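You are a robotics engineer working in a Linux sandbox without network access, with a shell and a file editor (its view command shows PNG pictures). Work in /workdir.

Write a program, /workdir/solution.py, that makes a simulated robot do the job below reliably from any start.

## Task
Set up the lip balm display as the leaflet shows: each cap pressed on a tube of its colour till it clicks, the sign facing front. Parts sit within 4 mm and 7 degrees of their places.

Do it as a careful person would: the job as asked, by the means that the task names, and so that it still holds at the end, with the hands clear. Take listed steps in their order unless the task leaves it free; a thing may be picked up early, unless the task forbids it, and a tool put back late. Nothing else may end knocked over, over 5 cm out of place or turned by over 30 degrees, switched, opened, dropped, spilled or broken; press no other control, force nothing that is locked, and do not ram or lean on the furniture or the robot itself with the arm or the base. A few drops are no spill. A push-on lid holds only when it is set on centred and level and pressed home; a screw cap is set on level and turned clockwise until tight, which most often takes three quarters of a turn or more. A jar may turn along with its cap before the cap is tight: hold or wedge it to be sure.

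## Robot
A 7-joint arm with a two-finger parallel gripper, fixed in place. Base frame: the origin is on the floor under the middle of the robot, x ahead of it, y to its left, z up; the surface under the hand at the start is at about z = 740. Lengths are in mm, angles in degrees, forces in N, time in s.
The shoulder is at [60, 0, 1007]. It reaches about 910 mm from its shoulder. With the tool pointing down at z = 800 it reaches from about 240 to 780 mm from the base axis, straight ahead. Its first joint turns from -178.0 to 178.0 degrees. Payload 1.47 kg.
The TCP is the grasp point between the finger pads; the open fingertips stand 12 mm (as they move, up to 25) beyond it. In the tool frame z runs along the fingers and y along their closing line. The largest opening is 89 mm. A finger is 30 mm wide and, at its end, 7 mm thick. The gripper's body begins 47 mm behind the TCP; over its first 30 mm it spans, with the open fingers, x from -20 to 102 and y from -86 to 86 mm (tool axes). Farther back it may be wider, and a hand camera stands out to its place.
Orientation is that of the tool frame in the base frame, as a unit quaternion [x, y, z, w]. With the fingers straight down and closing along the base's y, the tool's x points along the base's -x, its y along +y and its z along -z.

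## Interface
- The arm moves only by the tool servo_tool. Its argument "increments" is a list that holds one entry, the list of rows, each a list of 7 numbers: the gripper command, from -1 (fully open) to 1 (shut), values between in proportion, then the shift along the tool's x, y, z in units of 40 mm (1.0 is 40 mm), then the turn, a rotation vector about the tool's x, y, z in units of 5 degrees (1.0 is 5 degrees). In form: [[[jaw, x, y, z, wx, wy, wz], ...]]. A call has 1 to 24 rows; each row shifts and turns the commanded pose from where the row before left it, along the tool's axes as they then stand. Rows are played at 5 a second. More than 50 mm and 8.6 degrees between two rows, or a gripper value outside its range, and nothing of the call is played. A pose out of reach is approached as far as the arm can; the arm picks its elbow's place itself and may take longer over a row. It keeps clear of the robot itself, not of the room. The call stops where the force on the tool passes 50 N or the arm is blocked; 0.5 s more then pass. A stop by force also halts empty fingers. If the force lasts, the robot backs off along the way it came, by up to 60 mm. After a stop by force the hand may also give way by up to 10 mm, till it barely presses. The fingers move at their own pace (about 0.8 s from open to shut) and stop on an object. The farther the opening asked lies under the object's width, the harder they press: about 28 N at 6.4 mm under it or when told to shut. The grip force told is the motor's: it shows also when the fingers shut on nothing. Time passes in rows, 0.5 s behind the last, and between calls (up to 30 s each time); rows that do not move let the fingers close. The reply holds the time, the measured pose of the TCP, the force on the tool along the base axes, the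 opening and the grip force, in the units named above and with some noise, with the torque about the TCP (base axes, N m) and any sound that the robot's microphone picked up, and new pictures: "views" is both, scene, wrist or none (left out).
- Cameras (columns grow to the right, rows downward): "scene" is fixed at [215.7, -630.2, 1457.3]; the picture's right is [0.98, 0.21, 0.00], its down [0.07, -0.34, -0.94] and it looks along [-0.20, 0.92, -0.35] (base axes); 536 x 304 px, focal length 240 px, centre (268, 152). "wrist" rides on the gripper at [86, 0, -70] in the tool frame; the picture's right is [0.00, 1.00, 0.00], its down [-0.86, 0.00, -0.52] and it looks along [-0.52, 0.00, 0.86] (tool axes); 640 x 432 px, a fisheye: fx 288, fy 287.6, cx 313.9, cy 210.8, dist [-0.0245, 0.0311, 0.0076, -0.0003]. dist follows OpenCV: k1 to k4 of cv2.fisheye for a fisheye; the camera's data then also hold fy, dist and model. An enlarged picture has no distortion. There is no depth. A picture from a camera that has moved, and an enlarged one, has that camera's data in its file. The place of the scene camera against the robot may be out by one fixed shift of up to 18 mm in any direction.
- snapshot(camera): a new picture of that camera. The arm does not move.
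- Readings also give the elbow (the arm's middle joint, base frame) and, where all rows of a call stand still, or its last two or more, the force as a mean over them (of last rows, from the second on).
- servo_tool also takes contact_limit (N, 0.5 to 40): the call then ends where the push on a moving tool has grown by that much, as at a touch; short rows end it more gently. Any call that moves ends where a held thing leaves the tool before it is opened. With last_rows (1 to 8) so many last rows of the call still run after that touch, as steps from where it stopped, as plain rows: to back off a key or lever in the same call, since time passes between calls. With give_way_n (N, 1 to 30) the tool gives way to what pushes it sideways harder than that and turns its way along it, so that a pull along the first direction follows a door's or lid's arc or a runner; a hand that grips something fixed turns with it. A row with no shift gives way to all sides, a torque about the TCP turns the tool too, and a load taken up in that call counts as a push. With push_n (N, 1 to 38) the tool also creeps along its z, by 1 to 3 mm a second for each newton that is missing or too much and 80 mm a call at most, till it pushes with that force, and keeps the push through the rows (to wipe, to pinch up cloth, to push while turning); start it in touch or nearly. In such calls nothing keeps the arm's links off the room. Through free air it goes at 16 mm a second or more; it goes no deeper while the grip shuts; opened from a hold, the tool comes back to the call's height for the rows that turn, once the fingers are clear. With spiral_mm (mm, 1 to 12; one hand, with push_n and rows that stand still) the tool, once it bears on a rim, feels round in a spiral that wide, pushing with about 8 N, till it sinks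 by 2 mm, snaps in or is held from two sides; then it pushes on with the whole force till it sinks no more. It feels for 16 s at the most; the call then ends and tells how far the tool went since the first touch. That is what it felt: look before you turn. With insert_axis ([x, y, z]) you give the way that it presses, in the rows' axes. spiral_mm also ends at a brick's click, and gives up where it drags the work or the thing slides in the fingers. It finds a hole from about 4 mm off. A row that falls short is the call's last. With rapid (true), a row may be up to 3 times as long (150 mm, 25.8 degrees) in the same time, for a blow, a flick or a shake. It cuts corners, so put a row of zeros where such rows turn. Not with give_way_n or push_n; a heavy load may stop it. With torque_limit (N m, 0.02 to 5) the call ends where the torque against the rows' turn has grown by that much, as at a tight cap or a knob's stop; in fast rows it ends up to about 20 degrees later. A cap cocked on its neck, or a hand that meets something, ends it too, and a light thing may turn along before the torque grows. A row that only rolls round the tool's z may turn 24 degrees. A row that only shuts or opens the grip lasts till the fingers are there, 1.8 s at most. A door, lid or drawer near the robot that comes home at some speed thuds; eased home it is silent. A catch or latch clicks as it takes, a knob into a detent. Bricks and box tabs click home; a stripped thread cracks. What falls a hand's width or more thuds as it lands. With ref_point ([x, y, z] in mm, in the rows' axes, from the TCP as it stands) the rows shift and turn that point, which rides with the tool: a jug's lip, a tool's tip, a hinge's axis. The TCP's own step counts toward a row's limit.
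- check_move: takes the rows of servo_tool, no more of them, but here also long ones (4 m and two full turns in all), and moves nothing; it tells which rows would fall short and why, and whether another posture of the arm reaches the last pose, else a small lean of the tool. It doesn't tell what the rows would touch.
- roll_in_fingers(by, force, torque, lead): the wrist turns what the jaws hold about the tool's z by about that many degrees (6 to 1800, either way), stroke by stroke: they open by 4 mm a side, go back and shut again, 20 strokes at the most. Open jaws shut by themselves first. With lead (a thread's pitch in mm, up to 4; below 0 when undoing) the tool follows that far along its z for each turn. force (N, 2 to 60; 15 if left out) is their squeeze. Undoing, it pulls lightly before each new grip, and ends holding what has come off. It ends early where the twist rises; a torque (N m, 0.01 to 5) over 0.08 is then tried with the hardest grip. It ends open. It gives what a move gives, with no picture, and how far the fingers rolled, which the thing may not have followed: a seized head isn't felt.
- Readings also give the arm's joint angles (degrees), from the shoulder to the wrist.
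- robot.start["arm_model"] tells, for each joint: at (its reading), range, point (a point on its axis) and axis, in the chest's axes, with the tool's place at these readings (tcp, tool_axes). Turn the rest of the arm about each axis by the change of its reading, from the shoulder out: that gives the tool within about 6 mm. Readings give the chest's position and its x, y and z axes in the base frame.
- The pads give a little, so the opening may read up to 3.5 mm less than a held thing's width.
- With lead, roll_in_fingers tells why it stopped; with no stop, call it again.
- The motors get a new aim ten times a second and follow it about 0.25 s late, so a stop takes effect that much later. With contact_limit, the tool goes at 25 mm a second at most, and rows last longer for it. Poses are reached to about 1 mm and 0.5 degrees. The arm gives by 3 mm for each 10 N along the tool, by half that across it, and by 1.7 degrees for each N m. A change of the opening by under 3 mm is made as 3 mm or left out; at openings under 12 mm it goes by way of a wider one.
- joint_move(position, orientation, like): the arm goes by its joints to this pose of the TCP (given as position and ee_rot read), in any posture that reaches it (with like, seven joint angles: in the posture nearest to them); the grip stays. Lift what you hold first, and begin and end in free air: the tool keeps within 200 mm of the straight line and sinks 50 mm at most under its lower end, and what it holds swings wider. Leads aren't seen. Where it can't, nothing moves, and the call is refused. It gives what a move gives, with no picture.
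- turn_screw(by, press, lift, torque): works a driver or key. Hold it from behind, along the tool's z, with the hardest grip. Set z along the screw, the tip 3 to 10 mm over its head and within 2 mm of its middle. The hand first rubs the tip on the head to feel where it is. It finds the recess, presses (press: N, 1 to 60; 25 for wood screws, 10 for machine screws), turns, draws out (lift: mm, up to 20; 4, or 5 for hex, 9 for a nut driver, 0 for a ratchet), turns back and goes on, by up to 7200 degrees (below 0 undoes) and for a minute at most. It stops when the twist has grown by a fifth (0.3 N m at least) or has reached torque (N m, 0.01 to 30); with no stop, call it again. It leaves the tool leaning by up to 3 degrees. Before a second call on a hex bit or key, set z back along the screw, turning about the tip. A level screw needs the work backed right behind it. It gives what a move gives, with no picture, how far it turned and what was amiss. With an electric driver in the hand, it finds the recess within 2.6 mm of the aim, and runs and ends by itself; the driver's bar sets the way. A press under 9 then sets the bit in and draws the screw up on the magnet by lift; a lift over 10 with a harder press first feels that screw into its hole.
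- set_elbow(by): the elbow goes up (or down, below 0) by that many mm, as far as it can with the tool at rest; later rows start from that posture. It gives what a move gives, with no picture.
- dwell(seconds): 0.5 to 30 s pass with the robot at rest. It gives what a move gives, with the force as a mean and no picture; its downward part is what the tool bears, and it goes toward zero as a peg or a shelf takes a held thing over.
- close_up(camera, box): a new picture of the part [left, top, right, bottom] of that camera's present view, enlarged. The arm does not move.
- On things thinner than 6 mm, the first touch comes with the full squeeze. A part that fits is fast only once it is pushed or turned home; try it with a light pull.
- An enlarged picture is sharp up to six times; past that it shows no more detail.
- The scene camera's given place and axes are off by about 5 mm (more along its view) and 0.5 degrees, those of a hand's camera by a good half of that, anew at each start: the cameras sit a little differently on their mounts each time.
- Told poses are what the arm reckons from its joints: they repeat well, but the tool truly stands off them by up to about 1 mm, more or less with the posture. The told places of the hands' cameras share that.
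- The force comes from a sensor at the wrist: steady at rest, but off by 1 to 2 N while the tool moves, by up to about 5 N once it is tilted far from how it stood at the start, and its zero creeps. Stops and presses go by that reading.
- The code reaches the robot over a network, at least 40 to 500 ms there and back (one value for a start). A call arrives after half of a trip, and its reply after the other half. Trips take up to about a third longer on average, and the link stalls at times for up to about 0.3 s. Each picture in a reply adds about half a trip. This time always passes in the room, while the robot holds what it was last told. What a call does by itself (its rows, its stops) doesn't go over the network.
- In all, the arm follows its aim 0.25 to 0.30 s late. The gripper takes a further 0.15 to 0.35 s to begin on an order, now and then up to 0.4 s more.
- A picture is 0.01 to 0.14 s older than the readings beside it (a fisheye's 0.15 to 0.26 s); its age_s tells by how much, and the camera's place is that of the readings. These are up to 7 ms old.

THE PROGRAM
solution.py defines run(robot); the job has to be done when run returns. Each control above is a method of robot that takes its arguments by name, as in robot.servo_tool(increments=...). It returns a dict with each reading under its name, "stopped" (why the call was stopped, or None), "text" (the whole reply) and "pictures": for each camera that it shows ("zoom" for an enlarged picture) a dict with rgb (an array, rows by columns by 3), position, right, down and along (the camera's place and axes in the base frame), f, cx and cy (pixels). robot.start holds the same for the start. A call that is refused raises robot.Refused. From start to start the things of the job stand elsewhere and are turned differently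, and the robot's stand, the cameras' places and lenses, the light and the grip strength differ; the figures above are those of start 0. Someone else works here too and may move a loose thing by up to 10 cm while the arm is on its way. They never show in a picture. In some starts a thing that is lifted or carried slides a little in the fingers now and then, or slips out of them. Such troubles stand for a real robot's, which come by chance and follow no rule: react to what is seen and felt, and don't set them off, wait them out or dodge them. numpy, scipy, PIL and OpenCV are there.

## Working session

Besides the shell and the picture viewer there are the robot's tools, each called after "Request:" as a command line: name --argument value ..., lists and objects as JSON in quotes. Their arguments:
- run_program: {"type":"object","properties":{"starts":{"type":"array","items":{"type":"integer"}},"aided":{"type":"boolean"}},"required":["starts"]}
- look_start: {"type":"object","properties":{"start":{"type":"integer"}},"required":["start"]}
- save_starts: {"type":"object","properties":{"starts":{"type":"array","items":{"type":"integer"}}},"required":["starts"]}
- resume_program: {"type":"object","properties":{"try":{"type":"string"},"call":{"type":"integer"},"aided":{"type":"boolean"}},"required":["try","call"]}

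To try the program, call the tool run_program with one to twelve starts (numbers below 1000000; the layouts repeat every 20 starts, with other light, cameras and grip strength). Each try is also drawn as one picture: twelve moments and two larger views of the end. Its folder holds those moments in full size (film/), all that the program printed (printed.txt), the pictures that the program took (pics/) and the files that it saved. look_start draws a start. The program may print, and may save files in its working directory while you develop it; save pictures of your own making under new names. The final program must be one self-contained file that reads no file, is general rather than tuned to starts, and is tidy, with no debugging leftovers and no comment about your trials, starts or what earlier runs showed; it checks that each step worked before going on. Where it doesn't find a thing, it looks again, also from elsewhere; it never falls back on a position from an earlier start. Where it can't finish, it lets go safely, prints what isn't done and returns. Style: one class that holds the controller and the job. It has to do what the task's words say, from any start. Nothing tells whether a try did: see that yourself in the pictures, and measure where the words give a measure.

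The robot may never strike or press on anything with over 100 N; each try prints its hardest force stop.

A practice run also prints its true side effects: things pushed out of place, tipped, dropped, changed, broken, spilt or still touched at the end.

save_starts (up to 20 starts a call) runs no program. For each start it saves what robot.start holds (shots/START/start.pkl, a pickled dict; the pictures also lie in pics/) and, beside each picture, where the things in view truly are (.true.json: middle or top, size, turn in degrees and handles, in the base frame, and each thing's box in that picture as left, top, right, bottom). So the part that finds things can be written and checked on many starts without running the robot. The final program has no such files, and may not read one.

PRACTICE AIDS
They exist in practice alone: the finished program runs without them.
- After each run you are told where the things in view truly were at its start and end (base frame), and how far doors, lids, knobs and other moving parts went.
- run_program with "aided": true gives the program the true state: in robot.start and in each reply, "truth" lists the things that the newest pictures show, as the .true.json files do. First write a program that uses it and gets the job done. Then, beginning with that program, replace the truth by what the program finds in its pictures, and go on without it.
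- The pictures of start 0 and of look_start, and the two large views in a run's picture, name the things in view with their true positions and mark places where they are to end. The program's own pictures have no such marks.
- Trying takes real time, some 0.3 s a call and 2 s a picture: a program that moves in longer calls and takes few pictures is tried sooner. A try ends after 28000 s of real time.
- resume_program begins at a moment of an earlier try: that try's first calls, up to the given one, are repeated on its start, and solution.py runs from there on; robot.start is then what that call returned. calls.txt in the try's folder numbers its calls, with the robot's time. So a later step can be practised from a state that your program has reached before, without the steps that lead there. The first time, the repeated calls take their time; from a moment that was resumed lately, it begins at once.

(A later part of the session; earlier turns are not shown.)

```bash
cd /workdir && wc -l src/*.py && cat build.sh build_drop.sh && cat src/10_head.py src/20_shapes.py
```

```text
  142 src/10_head.py
  199 src/20_shapes.py
  269 src/30_vision.py
  155 src/40_plan.py
  774 src/50_job.py
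 1539 total
#!/bin/bash
cd /workdir
cat src/*.py > solution.py
if [ "$1" != final ]; then cat dev/hooks.py >> solution.py; fi
python -c "import solution" && rm -rf __pycache__ && wc -l solution.py
#!/bin/bash
# usage: build_drop.sh "[steps]" "[drop at]" "[tilts]"
cd /workdir; ./build.sh; cat dev/drop.py >> solution.py; echo "DROP_STEPS, DROP_AT, DROP_TILTS, DROP_LIFT = $1, $2, $3, ${4:-15}" >> solution.py
"""Sets up the lip balm display in the order of its leaflet.

Parts are found by fitting their outlines to close-ups of the wrist camera, whose mount is first
calibrated on the stand. Each part is measured again in the fingers, in the same picture as the
place that it goes to, and is then set in by touch.

Poses are 4 x 4 matrices, lengths mm, angles degrees. A part's frame lies in the middle of its foot
with z along its height. Stand and sign face their -y; a post's slot opens to its +x.
"""
from functools import lru_cache
from types import SimpleNamespace

import cv2
import numpy as np
from scipy.ndimage import distance_transform_edt
from scipy.optimize import least_squares
from scipy.spatial.transform import Rotation

# The kit
TABLE = 740.0
COLUMNS = {"mint": -45.0, "rose": 0.0, "honey": 45.0}   # the stand's x, as the leaflet shows
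ROWS = {"back": (1.8, 52.0), "front": (-45.3, 30.0)}    # the stand's y, and the step's height
STEP_Y = -23.0
TUBE_HOLE, TUBE_DEPTH = 8.7, 20.0
POST_X, POST_Y, POST_HOLE, POST_DEPTH = 68.1, 49.9, 7.35, 30.0
SHOULDER_OF_TUBE = 49.0
SLOT_DEPTH = 47.0
SIZE = {"stand": (176.0, 140.0, 52.0), "tube": (15.3, 15.3, 62.5), "cap": (16.1, 16.1, 18.0),
        "post": (14.0, 14.0, 125.0), "sign": (132.0, 3.0, 70.0),
        "block": (144.0, 90.0, 20.0), "board": (144.0, 90.0, 8.0), "rack": (150.0, 68.0, 18.0)}
HOLDERS = {"tube": "block", "cap": "board", "post": "rack", "sign": "rack"}
HOLDER_COLOURS = {"block": "blue", "board": "wood", "rack": "wood"}
RESTS = {"tube": ("blue", 5, 16), "cap": ("wood", 8, 0),   # in its holder: (its colour, foot's height, hidden)
         "post": ("wood", 4, 16), "sign": ("wood", 6, 13)}
GROUNDS = [("table", 0, 0), ("wood", 8, 0), ("blue", 20, 0), ("wood", 18, 0), ("brown", 30, 0), ("brown", 52, 0)]
SINKS = {"tube": TUBE_DEPTH, "cap": SIZE["tube"][2] - SHOULDER_OF_TUBE, "post": POST_DEPTH, "sign": SLOT_DEPTH}
PATCHES = {"tube": (None, 5, 45, 24), "cap": (None, 5, 45, 24),   # (colour, least and most size, radius)
           "post": ("wood", 18, 150, 80), "sign": ("green", 22, 110, 60)}
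SLOPES = (-63, -48, -34, -17, 17, 34, 48, 63)   # at which a fallen part is looked for, leaning on something
KIT_RADIUS = 500.0   # round the stand
TURNS = {"tube": 15, "cap": 15, "post": 90, "sign": 180}   # steps of yaw at which it can be gripped
GRIPS = {"tube": (45, 15), "cap": (11, 19.5), "post": (108, 13), "sign": (59, 13)}   # (its z, the tool's z)
ASIDES = {"tube": (0, -8, 8, -11, 11), "cap": (0, -8, 8, -11, 11),   # of the fingers, from the part's axis
          "post": (0, -8, 8), "sign": (0, -20, 20)}
RIGHTING_GRIPS = {   # of a lying part: (the hand's yaw from its z, the hand's pitch, its z at the fingertips)
    "tube": ((0, -25, 34), (0, -40, 34), (180, 62, 32), (180, 48, 34)), "cap": ((0, -10, 17.5), (180, 62, 1)),
    "post": ((0, -25, 95), (0, -40, 95), (180, 62, 90), (180, 45, 90), (180, 25, 95))}
WIDTHS = {"tube": 15.2, "cap": 17.1, "post": 14.1, "sign": 2.8}   # as the jaws read them

# The robot
SHOULDER = np.array([60.0, 0.0, 1007.0])
ARM_LENGTH, ARM_FOLDED = 642.0, 128.0   # shoulder to wrist
WRIST_BEHIND, WRIST_ASIDE = 246.8, 76.0   # from the TCP
UPPER_ARM, FOREARM, FOREARM_DROOP = 297.5, 351.0, 12.7
WRIST_ROLL = 140.0
PLAIN_JOINTS = (-18.0, 0.0, 114.0, 0.0, 84.0, 0.0)   # but for the first: elbow up, fingers down, camera outward
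HIGH = 1090.0   # of the TCP, over the leaflet
FINGERTIP, FINGER_HALF = 25.0, 15.5   # beyond the TCP at small openings; half a finger's width
FULL_OPENING, OPEN = 89.0, 25.0
GIVE = 0.6   # mm per N, of arm and fingers
STATIONS = ((0, 330, 30), (-15, 420, 45), (22, 300, 14), (-22, 330, 30),   # of the hand, to look round:
            (-15, 300, 14), (20, 400, 45), (50, 330, 28), (-50, 330, 28))  # (azimuth, radius, pitch)
ATTEMPTS = 8
UP = np.array([0.0, 0.0, 1.0])


# ---------------------------------------------------------------- poses

def wrap(angle):
    return (angle + 180.0) % 360.0 - 180.0


def heading(vector):
    return np.degrees(np.arctan2(vector[1], vector[0]))


def along(angle):
    return np.array([np.cos(np.radians(angle)), np.sin(np.radians(angle)), 0.0])


def unit(vector):
    return vector / np.maximum(np.linalg.norm(vector, axis=-1, keepdims=True), 1e-9)


def pose(shift=(0, 0, 0), turn=(0, 0, 0)):
    """A pose from a shift and a rotation vector."""
    matrix = np.eye(4)
    matrix[:3, :3] = Rotation.from_rotvec(np.radians(turn)).as_matrix()
    matrix[:3, 3] = shift
    return matrix


def upright(point, yaw=0.0):
    return pose(point, (0, 0, yaw))


def hand_pose(point, yaw, pitch=0.0):
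    """Fingers down, the camera's side toward yaw; pitch raises that side."""
    return upright(point, yaw) @ pose(turn=(180, 0, 0)) @ pose(turn=(0, pitch, 0))


def hand_yaw(hand):
    return heading(hand[:3, 1]) + 90.0


def inverse(matrix):
    return np.linalg.inv(matrix)


def apply(matrix, points):
    return np.asarray(points, float) @ matrix[:3, :3].T + matrix[:3, 3]


def shifted(matrix, shift):
    return pose(shift) @ matrix


def raised(matrix, height):
    return shifted(matrix, height * UP)


def turn_of(matrix):
    return np.degrees(Rotation.from_matrix(matrix[:3, :3]).as_rotvec())


def lean_of(matrix):
    return np.degrees(np.arccos(np.clip(matrix[2, 2], -1, 1)))


def gap(a, b):
    """The level distance between two poses."""
    return np.linalg.norm(a[:2, 3] - b[:2, 3])


def grid(*axes):
    return np.stack(np.meshgrid(*axes, indexing="ij"), -1).reshape(-1, len(axes))


def span(half, step):
    count = int(np.ceil(half / step))
    return np.arange(-count, count + 1) * step


# ---------------------------------------------------------------- shapes of the parts

def ring(centre, radius, count):
    """Points, tangents and outward normals of a level circle."""
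    out = np.array([along(a) for a in np.arange(count) * 360.0 / count])
    return np.asarray(centre) + radius * out, np.cross(UP, out), out


def segment(a, b, count):
    a, b = np.asarray(a, float), np.asarray(b, float)
    return a + np.outer((np.arange(count) + 0.5) / count, b - a), np.tile(unit(b - a), (count, 1))


def polyline(corners, spacing):
    return [segment(a, b, max(3, int(np.linalg.norm(np.subtract(a, b)) / spacing)))
            for a, b in zip(corners, corners[1:])]


def round_edges(rings, sides, eye):
    """Visible edges of a turned part; rings are (radius, z, faces), faces being 'side',
    'top' (all round, seen from above), 'foot' (from below) or 'far' (the half turned away)."""
    edges = []
    for radius, z, faces in rings:
        points, tangents, out = ring((0, 0, z), radius, 36)
        near = ((eye - points) * out).sum(1) > 0
        seen = (("side" in faces) & near | ("far" in faces and eye[2] > z) & ~near
                | ("top" in faces and eye[2] > z) | ("foot" in faces and eye[2] < z))
        edges.append((points[seen], tangents[seen]))
    distance = np.hypot(*eye[:2])
    for radius, low, high, count in sides:
        if distance > radius and distance > 0.1 * abs(eye[2]):
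            for side in (-1, 1):
                foot = radius * along(heading(eye) + side * np.degrees(np.arccos(radius / distance)))
                edges.append(segment(foot + low * UP, foot + high * UP, count))
    return edges


def box_edges(low, high, eye, counts):
    """Visible edges of a box, with counts points on those along x, y and z."""
    limits, edges = np.array([low, high], float), []
    for axis in range(3):
        others = [(axis + 1) % 3, (axis + 2) % 3]
        for sides in ((0, 0), (0, 1), (1, 0), (1, 1)):
            ends = limits.copy()
            ends[:, others] = limits[sides, others]
            if ((eye - ends[0])[others] * (2 * np.array(sides) - 1) > 0).any():
                edges.append(segment(ends[0], ends[1], counts[axis]))
    return edges


def stand_edges(eye):
    edges = [ring((x, y, z), TUBE_HOLE, 20)[:2] for x in COLUMNS.values() for y, z in ROWS.values()]
    (wide, deep, top), low = np.array(SIZE["stand"]) / (2, 2, 1), ROWS["front"][1]
    square = POST_HOLE * np.array([(-1, -1, 0), (1, -1, 0), (1, 1, 0), (-1, 1, 0), (-1, -1, 0)])
    for side in (-1, 1):
        edges += polyline(square + (side * POST_X, POST_Y, top), 2.4)
        if side * eye[0] < wide:
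            edges += polyline([(side * wide, STEP_Y, top), (side * wide, deep, top)], 5)
            edges += polyline([(side * wide, -deep, low), (side * wide, -45, low)], 5)
    if eye[1] < deep:
        edges += polyline([(-wide, deep, top), (wide, deep, top)], 5)
    if eye[1] > -deep:
        edges += polyline([(-wide, -deep, low), (wide, -deep, low)], 5)
    return edges


def post_edges(eye):
    half, top, lip, back = 6.82, SIZE["post"][2] - 0.2, 2.2, 1.0
    edges = [(points, tangents) for points, tangents in box_edges((-half, -half, 0), (half, half, top), eye, (10, 10, 14))
             if points[0, 2] < top or eye[2] <= top]
    if eye[2] > top:
        corners = [(back, lip), (half, lip), (half, half), (-half, half)]
        corners += [(x, -y) for x, y in corners[::-1]] + corners[:1]
        edges += polyline([(x, y, top) for x, y in corners], 1.3)
    if eye[0] > half:
        edges += [segment((half, y, top - SLOT_DEPTH), (half, y, top), 8) for y in (-lip, lip)]
    return edges


def outline(kind, eye):
    """Points and tangents of the edges that show from eye, all in the part's frame."""
    wide, deep, top = np.array(SIZE[kind]) / (2, 2, 1)
    if kind == "tube":
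        edges = round_edges([(7.4, 0.3, "side foot"), (wide, 8.5, "side"), (6.75, SHOULDER_OF_TUBE, "side"),
                             (6.0, top, "top")], [(wide, 9, 47, 14), (6.75, 52, 61, 5)], eye)
    elif kind == "cap":
        edges = round_edges([(wide, 0, "side foot"), (wide - 0.1, top - 0.7, "far" if eye[2] > top else "side")],
                            [(wide, 1, top - 2, 8)], eye)
    elif kind == "post":
        edges = post_edges(eye)
    elif kind == "sign":
        edges = box_edges((-wide, -deep, 0), (wide, deep, top), eye, (24, 5, 14) if abs(eye[1]) > 30 else (12, 14, 5))
    elif kind == "stand":
        edges = stand_edges(eye)
    else:
        edges = box_edges((-wide, -deep, 0), (wide, deep, top), eye, (16, 12, 2))
    return np.vstack([e[0] for e in edges]), np.vstack([e[1] for e in edges])


def skin(kind, colour, eye):
    """The colour of the part's faces that show from eye, and points on them, in its frame."""
    wide, deep, top = np.array(SIZE[kind]) / (2, 2, 1)
    if kind == "stand":
        columns = [-82, -58, -22, 22, 58, 82]
        return "brown", np.vstack([grid(columns, [-12, 25, 63], [top]), grid(columns, [-58], [ROWS["front"][1]])])
    if kind in HOLDERS.values():
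        return colour, grid(np.linspace(8 - wide, wide - 8, 7), np.linspace(6 - deep, deep - 6, 3), [top])
    if kind == "sign" and abs(eye[1]) > 30:
        return "green" if eye[1] < 0 else "wood", grid(span(55, 22), [0], [20, 40, 62])
    if kind == "sign":
        return "wood", grid(span(55, 11), [0], [top])
    flank = np.array([0.85 * wide * along(heading(eye) + a) for a in (-50, -15, 15, 50)])
    if kind == "post":
        return "wood", np.vstack([flank + z * UP for z in (30, 50, 70, 90, 110)])
    faces = [ring((0, 0, top), 0.55 * wide, 8)[0]] if eye[2] > top else []
    if np.hypot(*eye[:2]) > 0.35 * abs(eye[2] - top) or not faces:
        faces += [flank + z * UP for z in ((24, 34, 44) if kind == "tube" else (4, 9, 14))]
    return colour, np.vstack(faces)


def fingertip(opening):
    return FINGERTIP - 13.0 * (opening / FULL_OPENING) ** 3


def finger_boxes(opening):
    """The boxes (low, high) of the fingers and their links in the tool frame."""
    half, reach, boxes = opening / 2, fingertip(opening), []
    for x, inner, outer, near, far in ((15.5, 0.0, 7.5, -45, 0), (11, 7, 14, -50, -18), (18, 0, 28, -72, -40)):
        boxes += [((-x, half + inner, reach + near), (x, half + outer, reach + far)),
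                  ((-x, -half - outer, reach + near), (x, -half - inner, reach + far))]
    return boxes + [((-40, -56, -150), (40, 56, -47))]


def box_of(part, place=None):
    """The part's box: (pose, low, high)."""
    wide, deep, top = np.array(SIZE[part.kind]) / (2, 2, 1)
    return part.pose if place is None else place, np.array([-wide, -deep, 0]), np.array([wide, deep, top])


def corners_of(box):
    return apply(box[0], grid(*zip(box[1], box[2])))


def distance(points, box):
    local = apply(inverse(box[0]), points)
    return np.linalg.norm(local - np.clip(local, box[1], box[2]), axis=-1)


def behind(points, boxes, eye):
    """Which points the boxes hide from the eye."""
    blocked = np.zeros(len(points), bool)
    for place, low, high in boxes:
        start = apply(inverse(place), eye)
        rays = (apply(inverse(place), points) - start)[:, None]
        crossings = (np.array([low, high]) - start) / np.where(abs(rays) < 1e-9, 1e-9, rays)
        enters, leaves = crossings.min(1).max(1), crossings.max(1).min(1)
        blocked |= (enters < leaves) & (enters < 0.97) & (leaves > 0)
    return blocked


def levels_at(points, boxes):
    """How high over the table these upright boxes reach at the points, or right beside them."""
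    flat = points * (1, 1, 0) + (TABLE + 1) * UP
    return np.max([(distance(flat, box) < 5) * box[2][2] for box in boxes], 0)


def middle_of(part, place=None):
    return apply(part.pose if place is None else place, (0, 0, SIZE[part.kind][2] / 2))


def standing(part):
    return lean_of(part.pose) < 20


def lying(part):
    return 20 <= lean_of(part.pose) < 160


def laid(kind, slope=0.0):
    """From a level frame on the ground under a lying part's middle, x along the part, to the part's frame."""
    wide, _, top = SIZE[kind]
    height = (wide * np.cos(np.radians(slope)) + top * abs(np.sin(np.radians(slope)))) / 2
    return pose((0, 0, height), (0, 90 - slope, 0)) @ pose((0, 0, -top / 2))


def end_for_end(part):
    return part.pose @ pose((0, 0, SIZE[part.kind][2]), (180, 0, 0))


def axis_of(part, place=None):
    """Points along the part's axis, from its foot to its top."""
    return apply(part.pose if place is None else place, grid([0], [0], np.linspace(0, SIZE[part.kind][2], 12)))


def ground_under(part):
    """The point under the part's middle, at the level on which it rests."""
    sunk = SIZE[part.kind][0] / 2 * np.sin(np.radians(lean_of(part.pose))) * lying(part)
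    return np.array([*middle_of(part)[:2], axis_of(part)[:, 2].min() - sunk])
```

```bash
cd /workdir && cat src/30_vision.py
```

```text
# ---------------------------------------------------------------- pictures

def table_colour(rgb):
    """The colour of the bare table, which serves as white."""
    pixels = rgb[::3, ::3].reshape(-1, 3) + 1.0
    tint = np.log(pixels[:, ::2] / pixels[:, 1:2])
    white, limit = np.array([0.05, -0.08]), 0.2
    for _ in range(4):
        grey = (np.linalg.norm(tint - white, axis=1) < limit) & (pixels[:, 1] > np.median(pixels[:, 1]))
        if grey.sum() < 50:
            return np.full(3, pixels[:, 1].mean())
        white, limit = np.median(tint[grey], 0), 0.08
    return np.median(pixels[grey], 0)


def make_view(picture, mount, white, hand, opening, boxes):
    """A picture with its camera's pose put right by mount, and the boxes of what may block its view."""
    left, _, right = np.linalg.svd(np.array([picture["right"], picture["down"], picture["along"]]).T)
    told = pose(picture["position"])
    told[:3, :3] = left @ right
    return SimpleNamespace(
        told=told, camera=told @ mount, hand=hand, cache={}, boxes=boxes,
        fingers=[(hand, low, high) for low, high in finger_boxes(opening)],
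        focal=np.array([picture["f"], picture.get("fy", picture["f"])]),
        centre=np.array([picture["cx"], picture["cy"]]), fisheye=picture.get("dist"),
        rgb=picture["rgb"], image=(picture["rgb"] / white).astype(np.float32))


def project(view, points, camera=None):
    camera = view.camera if camera is None else camera
    local = (np.asarray(points, float) - camera[:3, 3]) @ camera[:3, :3]
    if view.fisheye is None:
        return local[..., :2] / np.maximum(local[..., 2:], 1.0) * view.focal + view.centre
    angle = np.arctan2(np.linalg.norm(local[..., :2], axis=-1, keepdims=True), local[..., 2:])
    bent = angle * (1 + sum(k * np.minimum(angle, 1.4) ** (2 * i + 2) for i, k in enumerate(view.fisheye)))
    return unit(local[..., :2]) * bent * view.focal + view.centre


def pixels_per_mm(view, point):
    return view.focal[0] / np.linalg.norm(np.asarray(point) - view.camera[:3, 3])


def sample(image, pixels, outside=0.0):
    """The image at an array of pixels (..., 2)."""
    flat = pixels.reshape(-1, 2).astype(np.float32)
    rows = np.resize(flat, (len(flat) // 1024 + 1, 1024, 2))
    values = cv2.remap(image, rows, None, cv2.INTER_LINEAR, borderValue=(outside,) * 4)
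    return values.reshape(-1, *image.shape[2:])[:len(flat)].reshape(*pixels.shape[:-1], *image.shape[2:])


def inside(view, points):
    pixels = project(view, points)
    return ((pixels > 4) & (pixels < np.array(view.image.shape[1::-1]) - 5)).all(1)


def hidden(view, points, middle):
    """Which points lie outside the picture, or behind the hand or a thing other than that at middle."""
    boxes = view.fingers + [box for box in view.boxes if distance(middle, box) > 4]
    return ~inside(view, points) | behind(points, boxes, view.camera[:3, 3])


def colour_map(view, colour):
    """1 where the picture has that colour."""
    if "hsv" not in view.cache:
        view.cache["hsv"] = cv2.split(cv2.cvtColor(cv2.GaussianBlur(view.image, (0, 0), 0.8), cv2.COLOR_RGB2HSV))
    if colour not in view.cache:
        hue, strength, value = view.cache["hsv"]

        def tint(low, high, least, most=1.0):
            return (hue > low) & (hue < high) & (strength > least) & (strength <= most) & (value > 0.1)
        masks = {"mint": lambda: tint(112, 172, 0.13), "rose": lambda: tint(305, 356, 0.12),
                 "honey": lambda: tint(37, 62, 0.53) | tint(42, 62, 0.3),
                 "wood": lambda: tint(29, 50, 0.24, 0.6), "brown": lambda: tint(12, 31, 0.33),
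                 "blue": lambda: tint(190, 240, 0.2), "green": lambda: tint(80, 172, 0.12),
                 "table": lambda: (strength < 0.14) & (value > 0.3), "lit": lambda: (strength < 0.14) & (value > 0.68)}
        view.cache[colour] = masks[colour]().astype(np.float32)
    return view.cache[colour]


def edge_map(view, blur):
    """How strongly an edge runs through each pixel, as (cos, sin) of twice its normal's angle."""
    blur = max(0.7, round(blur * 2) / 2)
    if blur not in view.cache:
        smooth = cv2.GaussianBlur(view.image, (0, 0), 0.6 * blur)
        scale = 0.3 * blur / (smooth.mean(2, keepdims=True) + 0.2)
        gx, gy = cv2.Sobel(smooth, -1, 1, 0) * scale, cv2.Sobel(smooth, -1, 0, 1) * scale
        tensor = cv2.GaussianBlur(np.dstack([(gx * gx - gy * gy).sum(2), (2 * gx * gy).sum(2),
                                             (gx * gx + gy * gy).sum(2)]), (0, 0), 0.6 * blur)
        size = np.sqrt(tensor[..., 2:])
        view.cache[blur] = np.ascontiguousarray(tensor[..., :2] / (size + 1e-4) / (size + 0.15))
    return view.cache[blur]


def seen_edges(view, part, place):
    """The part's outline at that place: its points in its own frame and in the base frame, and
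    their normals in the picture."""
    local, tangents = outline(part.kind, apply(inverse(place), view.camera[:3, 3]))
    keep = local[:, 2] >= part.sunk
    local, tangents = local[keep], tangents[keep]
    points = apply(place, local)
    run = unit(project(view, apply(place, local + 0.2 * tangents)) - project(view, points))
    return local, points, run[:, ::-1] * (1, -1)


def colour_share(view, part, place, shifts):
    """How much of the part's skin shows its colour, for each shift of the place."""
    colour, points = skin(part.kind, part.colour, apply(inverse(place), view.camera[:3, 3]))
    points = apply(place, points)
    visible = ~hidden(view, points, middle_of(part, place))
    if abs(shifts).max() < 12 and visible.sum() > 2:
        points = points[visible]
    return sample(colour_map(view, colour), project(view, points + shifts[:, None])).mean(1)


def scan(view, part, places, shifts, step, count):
    """The count best (score, pose) among all shifts of the places, well apart from one another."""
    found = []
    for place in places:
        middle = shifts.mean(0)
        place, moves = shifted(place, middle), shifts - middle
        colours = colour_share(view, part, place, moves)
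        likely = np.argsort(-colours)[:2500]
        likely = likely[colours[likely] > 0.3]
        if not len(likely):
            continue
        _, points, normals = seen_edges(view, part, place)
        thin = slice(None, None, max(1, len(points) // 100))
        if count == 1:
            thin = ~hidden(view, points, middle_of(part, place))
        doubled = np.stack([normals[:, 0] ** 2 - normals[:, 1] ** 2, 2 * normals.prod(1)], 1)[thin]
        edges = edge_map(view, 0.6 * step * pixels_per_mm(view, points.mean(0)))
        fits = (sample(edges, project(view, points[thin] + moves[likely, None])) * doubled).sum(2).mean(1)
        scores = fits + 0.3 * colours[likely]
        for _ in range(count):
            best = scores.argmax()
            if scores[best] > 0:
                found.append((scores[best], shifted(place, moves[likely[best]])))
            scores[np.linalg.norm(moves[likely] - moves[likely[best]], axis=1) < 3 * step] = 0
    return sorted(found, key=lambda item: -item[0])[:count]


def match_edges(view, part, place, reach):
    """For the outline's visible points: the nearest clear edge within reach (mm) in the picture."""
    local, points, normals = seen_edges(view, part, place)
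    visible = ~hidden(view, points, middle_of(part, place))
    local, points, normals = local[visible], points[visible], normals[visible]
    scale = pixels_per_mm(view, apply(place, local.mean(0)) if len(local) else place[:3, 3])
    reach = max(reach * scale, 1.5)
    steps = span(reach + 2, 0.5)
    pixels = project(view, points)
    across = normals[:, None, None] * steps[:, None, None]
    beside = (normals[:, ::-1] * (1, -1))[:, None, None] * span(1.5, 0.75)[:, None]
    profile = sample(view.image, pixels[:, None, None] + across + beside, np.nan).mean(2)
    rise = np.linalg.norm(profile[:, 4:] - profile[:, :-4], axis=2)
    rise = np.nan_to_num(rise / (profile.mean(2).mean(1, keepdims=True) + 0.2))
    before, here, after = rise[:, :-2], rise[:, 1:-1], rise[:, 2:]
    offsets = steps[3:-3] + 0.25 * (before - after) / np.minimum(before - 2 * here + after, -1e-9)
    peaks = (here >= before) & (here > after) & (here > 0.045)
    merit = np.where(peaks, np.minimum(here, 0.5) ** 0.7 * np.exp(-np.where(peaks, offsets / reach, 0) ** 2), 0)
    best = (np.arange(len(local)), merit.argmax(1))
    found = peaks[best]
    offset = np.where(found, offsets[best], np.inf)
    return SimpleNamespace(local=local[found], normals=normals[found], weight=np.minimum(here[best][found] / 0.2, 1),
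                           pixels=pixels[found] + normals[found] * offset[found, None], scale=scale,
                           share=(abs(offset) < max(0.9, 0.3 * scale)).sum() / max(len(local), 28))


def edge_errors(view, matches, place, camera=None):
    """How far (mm) the outline lies from the edges that were matched."""
    apart = project(view, apply(place, matches.local), camera) - matches.pixels
    return (apart * matches.normals).sum(1) / matches.scale


def refine(view, part, place, play, frame=None, reaches=(2.0, 1.2, 0.7, 0.5)):
    """Fits the pose to the picture's edges. play tells how far it may shift along and turn about
    the axes of frame (by default, level axes at its own origin). Returns pose and quality."""
    frame = pose(place[:3, 3]) if frame is None else frame
    within, play, change = inverse(frame) @ place, np.asarray(play, float), np.zeros(6)

    def placed(by):
        return frame @ pose(*np.split(by * play, 2)) @ within
    for reach in reaches:
        matches = match_edges(view, part, placed(change), reach)
        if len(matches.local) < 8:
            return place, 0.0
        for _ in range(3):
            errors = edge_errors(view, matches, placed(change))
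            slopes = np.stack([(edge_errors(view, matches, placed(change + 1e-3 * axis)) - errors) / 1e-3
                               for axis in np.eye(6)], 1)
            weights = matches.weight / (1 + (errors / max(0.3 * reach, 0.4 / matches.scale)) ** 2) / 0.3 ** 2
            change -= np.linalg.solve(slopes.T * weights @ slopes + np.eye(6), slopes.T * weights @ errors + change)
    place = placed(change)
    matches = match_edges(view, part, place, reaches[-1])
    colour = colour_share(view, part, place, np.zeros((1, 3)))[0]
    return place, matches.share * min(1.0, 0.4 + colour)


def locate(view, part, places, shifts, step, play, frame=None, count=3):
    """The best (pose, quality) of the part among all shifts of the places."""
    fits = [refine(view, part, place, play, frame, (1.2 * step, 0.7 * step, 0.7, 0.5))
            for _, place in scan(view, part, places, shifts, step, count)]
    return max(fits, key=lambda fit: fit[1], default=(places[0], 0.0))


def calibrate(views, stand):
    """The camera's true pose in its told frame, and the stand's pose, from views on all sides."""
    matches = []
    for view in views:
        place, quality = locate(view, stand, [stand.pose @ upright((0, 0, 0), a) for a in span(3, 1.5)],
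                                grid(span(22, 2), span(22, 2), span(12, 6)), 2, (5, 5, 5, 0.5, 0.5, 3), count=2)
        if quality > 0.5:
            matches.append((view, match_edges(view, stand, place, 0.5), place))
    if len(matches) < 3 or max(gap(m[2], matches[0][2]) for m in matches) > 32:
        return None

    def unpack(x):
        return pose(x[:3], x[3:6]), stand.pose @ upright((x[6], x[7], 0), x[8])

    def errors(x):
        mount, place = unpack(x)
        return np.concatenate([edge_errors(view, found, place, view.told @ mount) for view, found, _ in matches]
                              + [x[:6] * (0.2, 0.2, 0.2, 2, 2, 2)])
    result = least_squares(errors, np.zeros(9), loss="soft_l1", f_scale=0.5)
    return unpack(result.x) if np.median(abs(result.fun)) < 0.5 else None


def on_level(view, pixel, level):
    """The point at that height which shows at a pixel of the fisheye's picture."""
    offset = (np.asarray(pixel) - view.centre) / view.focal
    angle = bent = np.linalg.norm(offset)
    for _ in range(5):
        angle = bent / (1 + sum(k * angle ** (2 * i + 2) for i, k in enumerate(view.fisheye)))
    ray = view.camera[:3, :3] @ np.append(unit(offset) * np.sin(angle), np.cos(angle))
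    return view.camera[:3, 3] + ray * (level - view.camera[2, 3]) / min(ray[2], -0.05)


def blobs(view, colour, least, most):
    """The patches of that colour within the arm's reach and of a size (mm) between least and most,
    as points a little over the table."""
    _, _, stats, middles = cv2.connectedComponentsWithStats(colour_map(view, colour).astype(np.uint8))
    spots = [(on_level(view, middle, TABLE + 30), np.sqrt(stat[4])) for stat, middle in zip(stats[1:], middles[1:])
             if stat[4] > 8]
    return [spot for spot, size in spots
            if least < size / pixels_per_mm(view, spot) < most and 150 < np.linalg.norm((spot - SHOULDER)[:2]) < 840]


def ground_share(view, colour, point, *radii):
    """How much of the level rings round the point shows that colour."""
    points = np.vstack([ring(point, radius, 24)[0] for radius in radii])
    return sample(colour_map(view, colour), project(view, points)).mean()


def covers_neck(view, cap):
    """Whether the cap's colour shows where a bare tube has its white neck."""
    facing = heading(apply(inverse(cap.pose), view.camera[:3, 3]))
    band = [0.42 * SIZE["cap"][0] * along(facing + turn) + z * UP for turn, z in grid((-50, -15, 15, 50), (8, 10, 12))]
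    return sample(colour_map(view, cap.colour), project(view, apply(cap.pose, band))).mean() > 0.72


def hollowness(view, part, end):
    """How dark an end of the part (0 its foot, 1 its top) looks, as does a cap's mouth or a post's slot."""
    wide, _, top = SIZE[part.kind]
    facing = wide / 2 * along(heading(apply(inverse(part.pose), view.camera[:3, 3])))
    face, flank = [sample(view.image, project(view, apply(part.pose, points))).mean(1) for points in (
        grid(span(4.5, 0.75), span(4.5, 0.75), [end * top]), facing + grid([0], [0], top / 2 + span(4, 1)))]
    if part.kind == "cap":
        return 1 - np.median(face) / np.median(flank)
    return 1 - np.percentile(face, 8) / np.percentile(face, 70)
```

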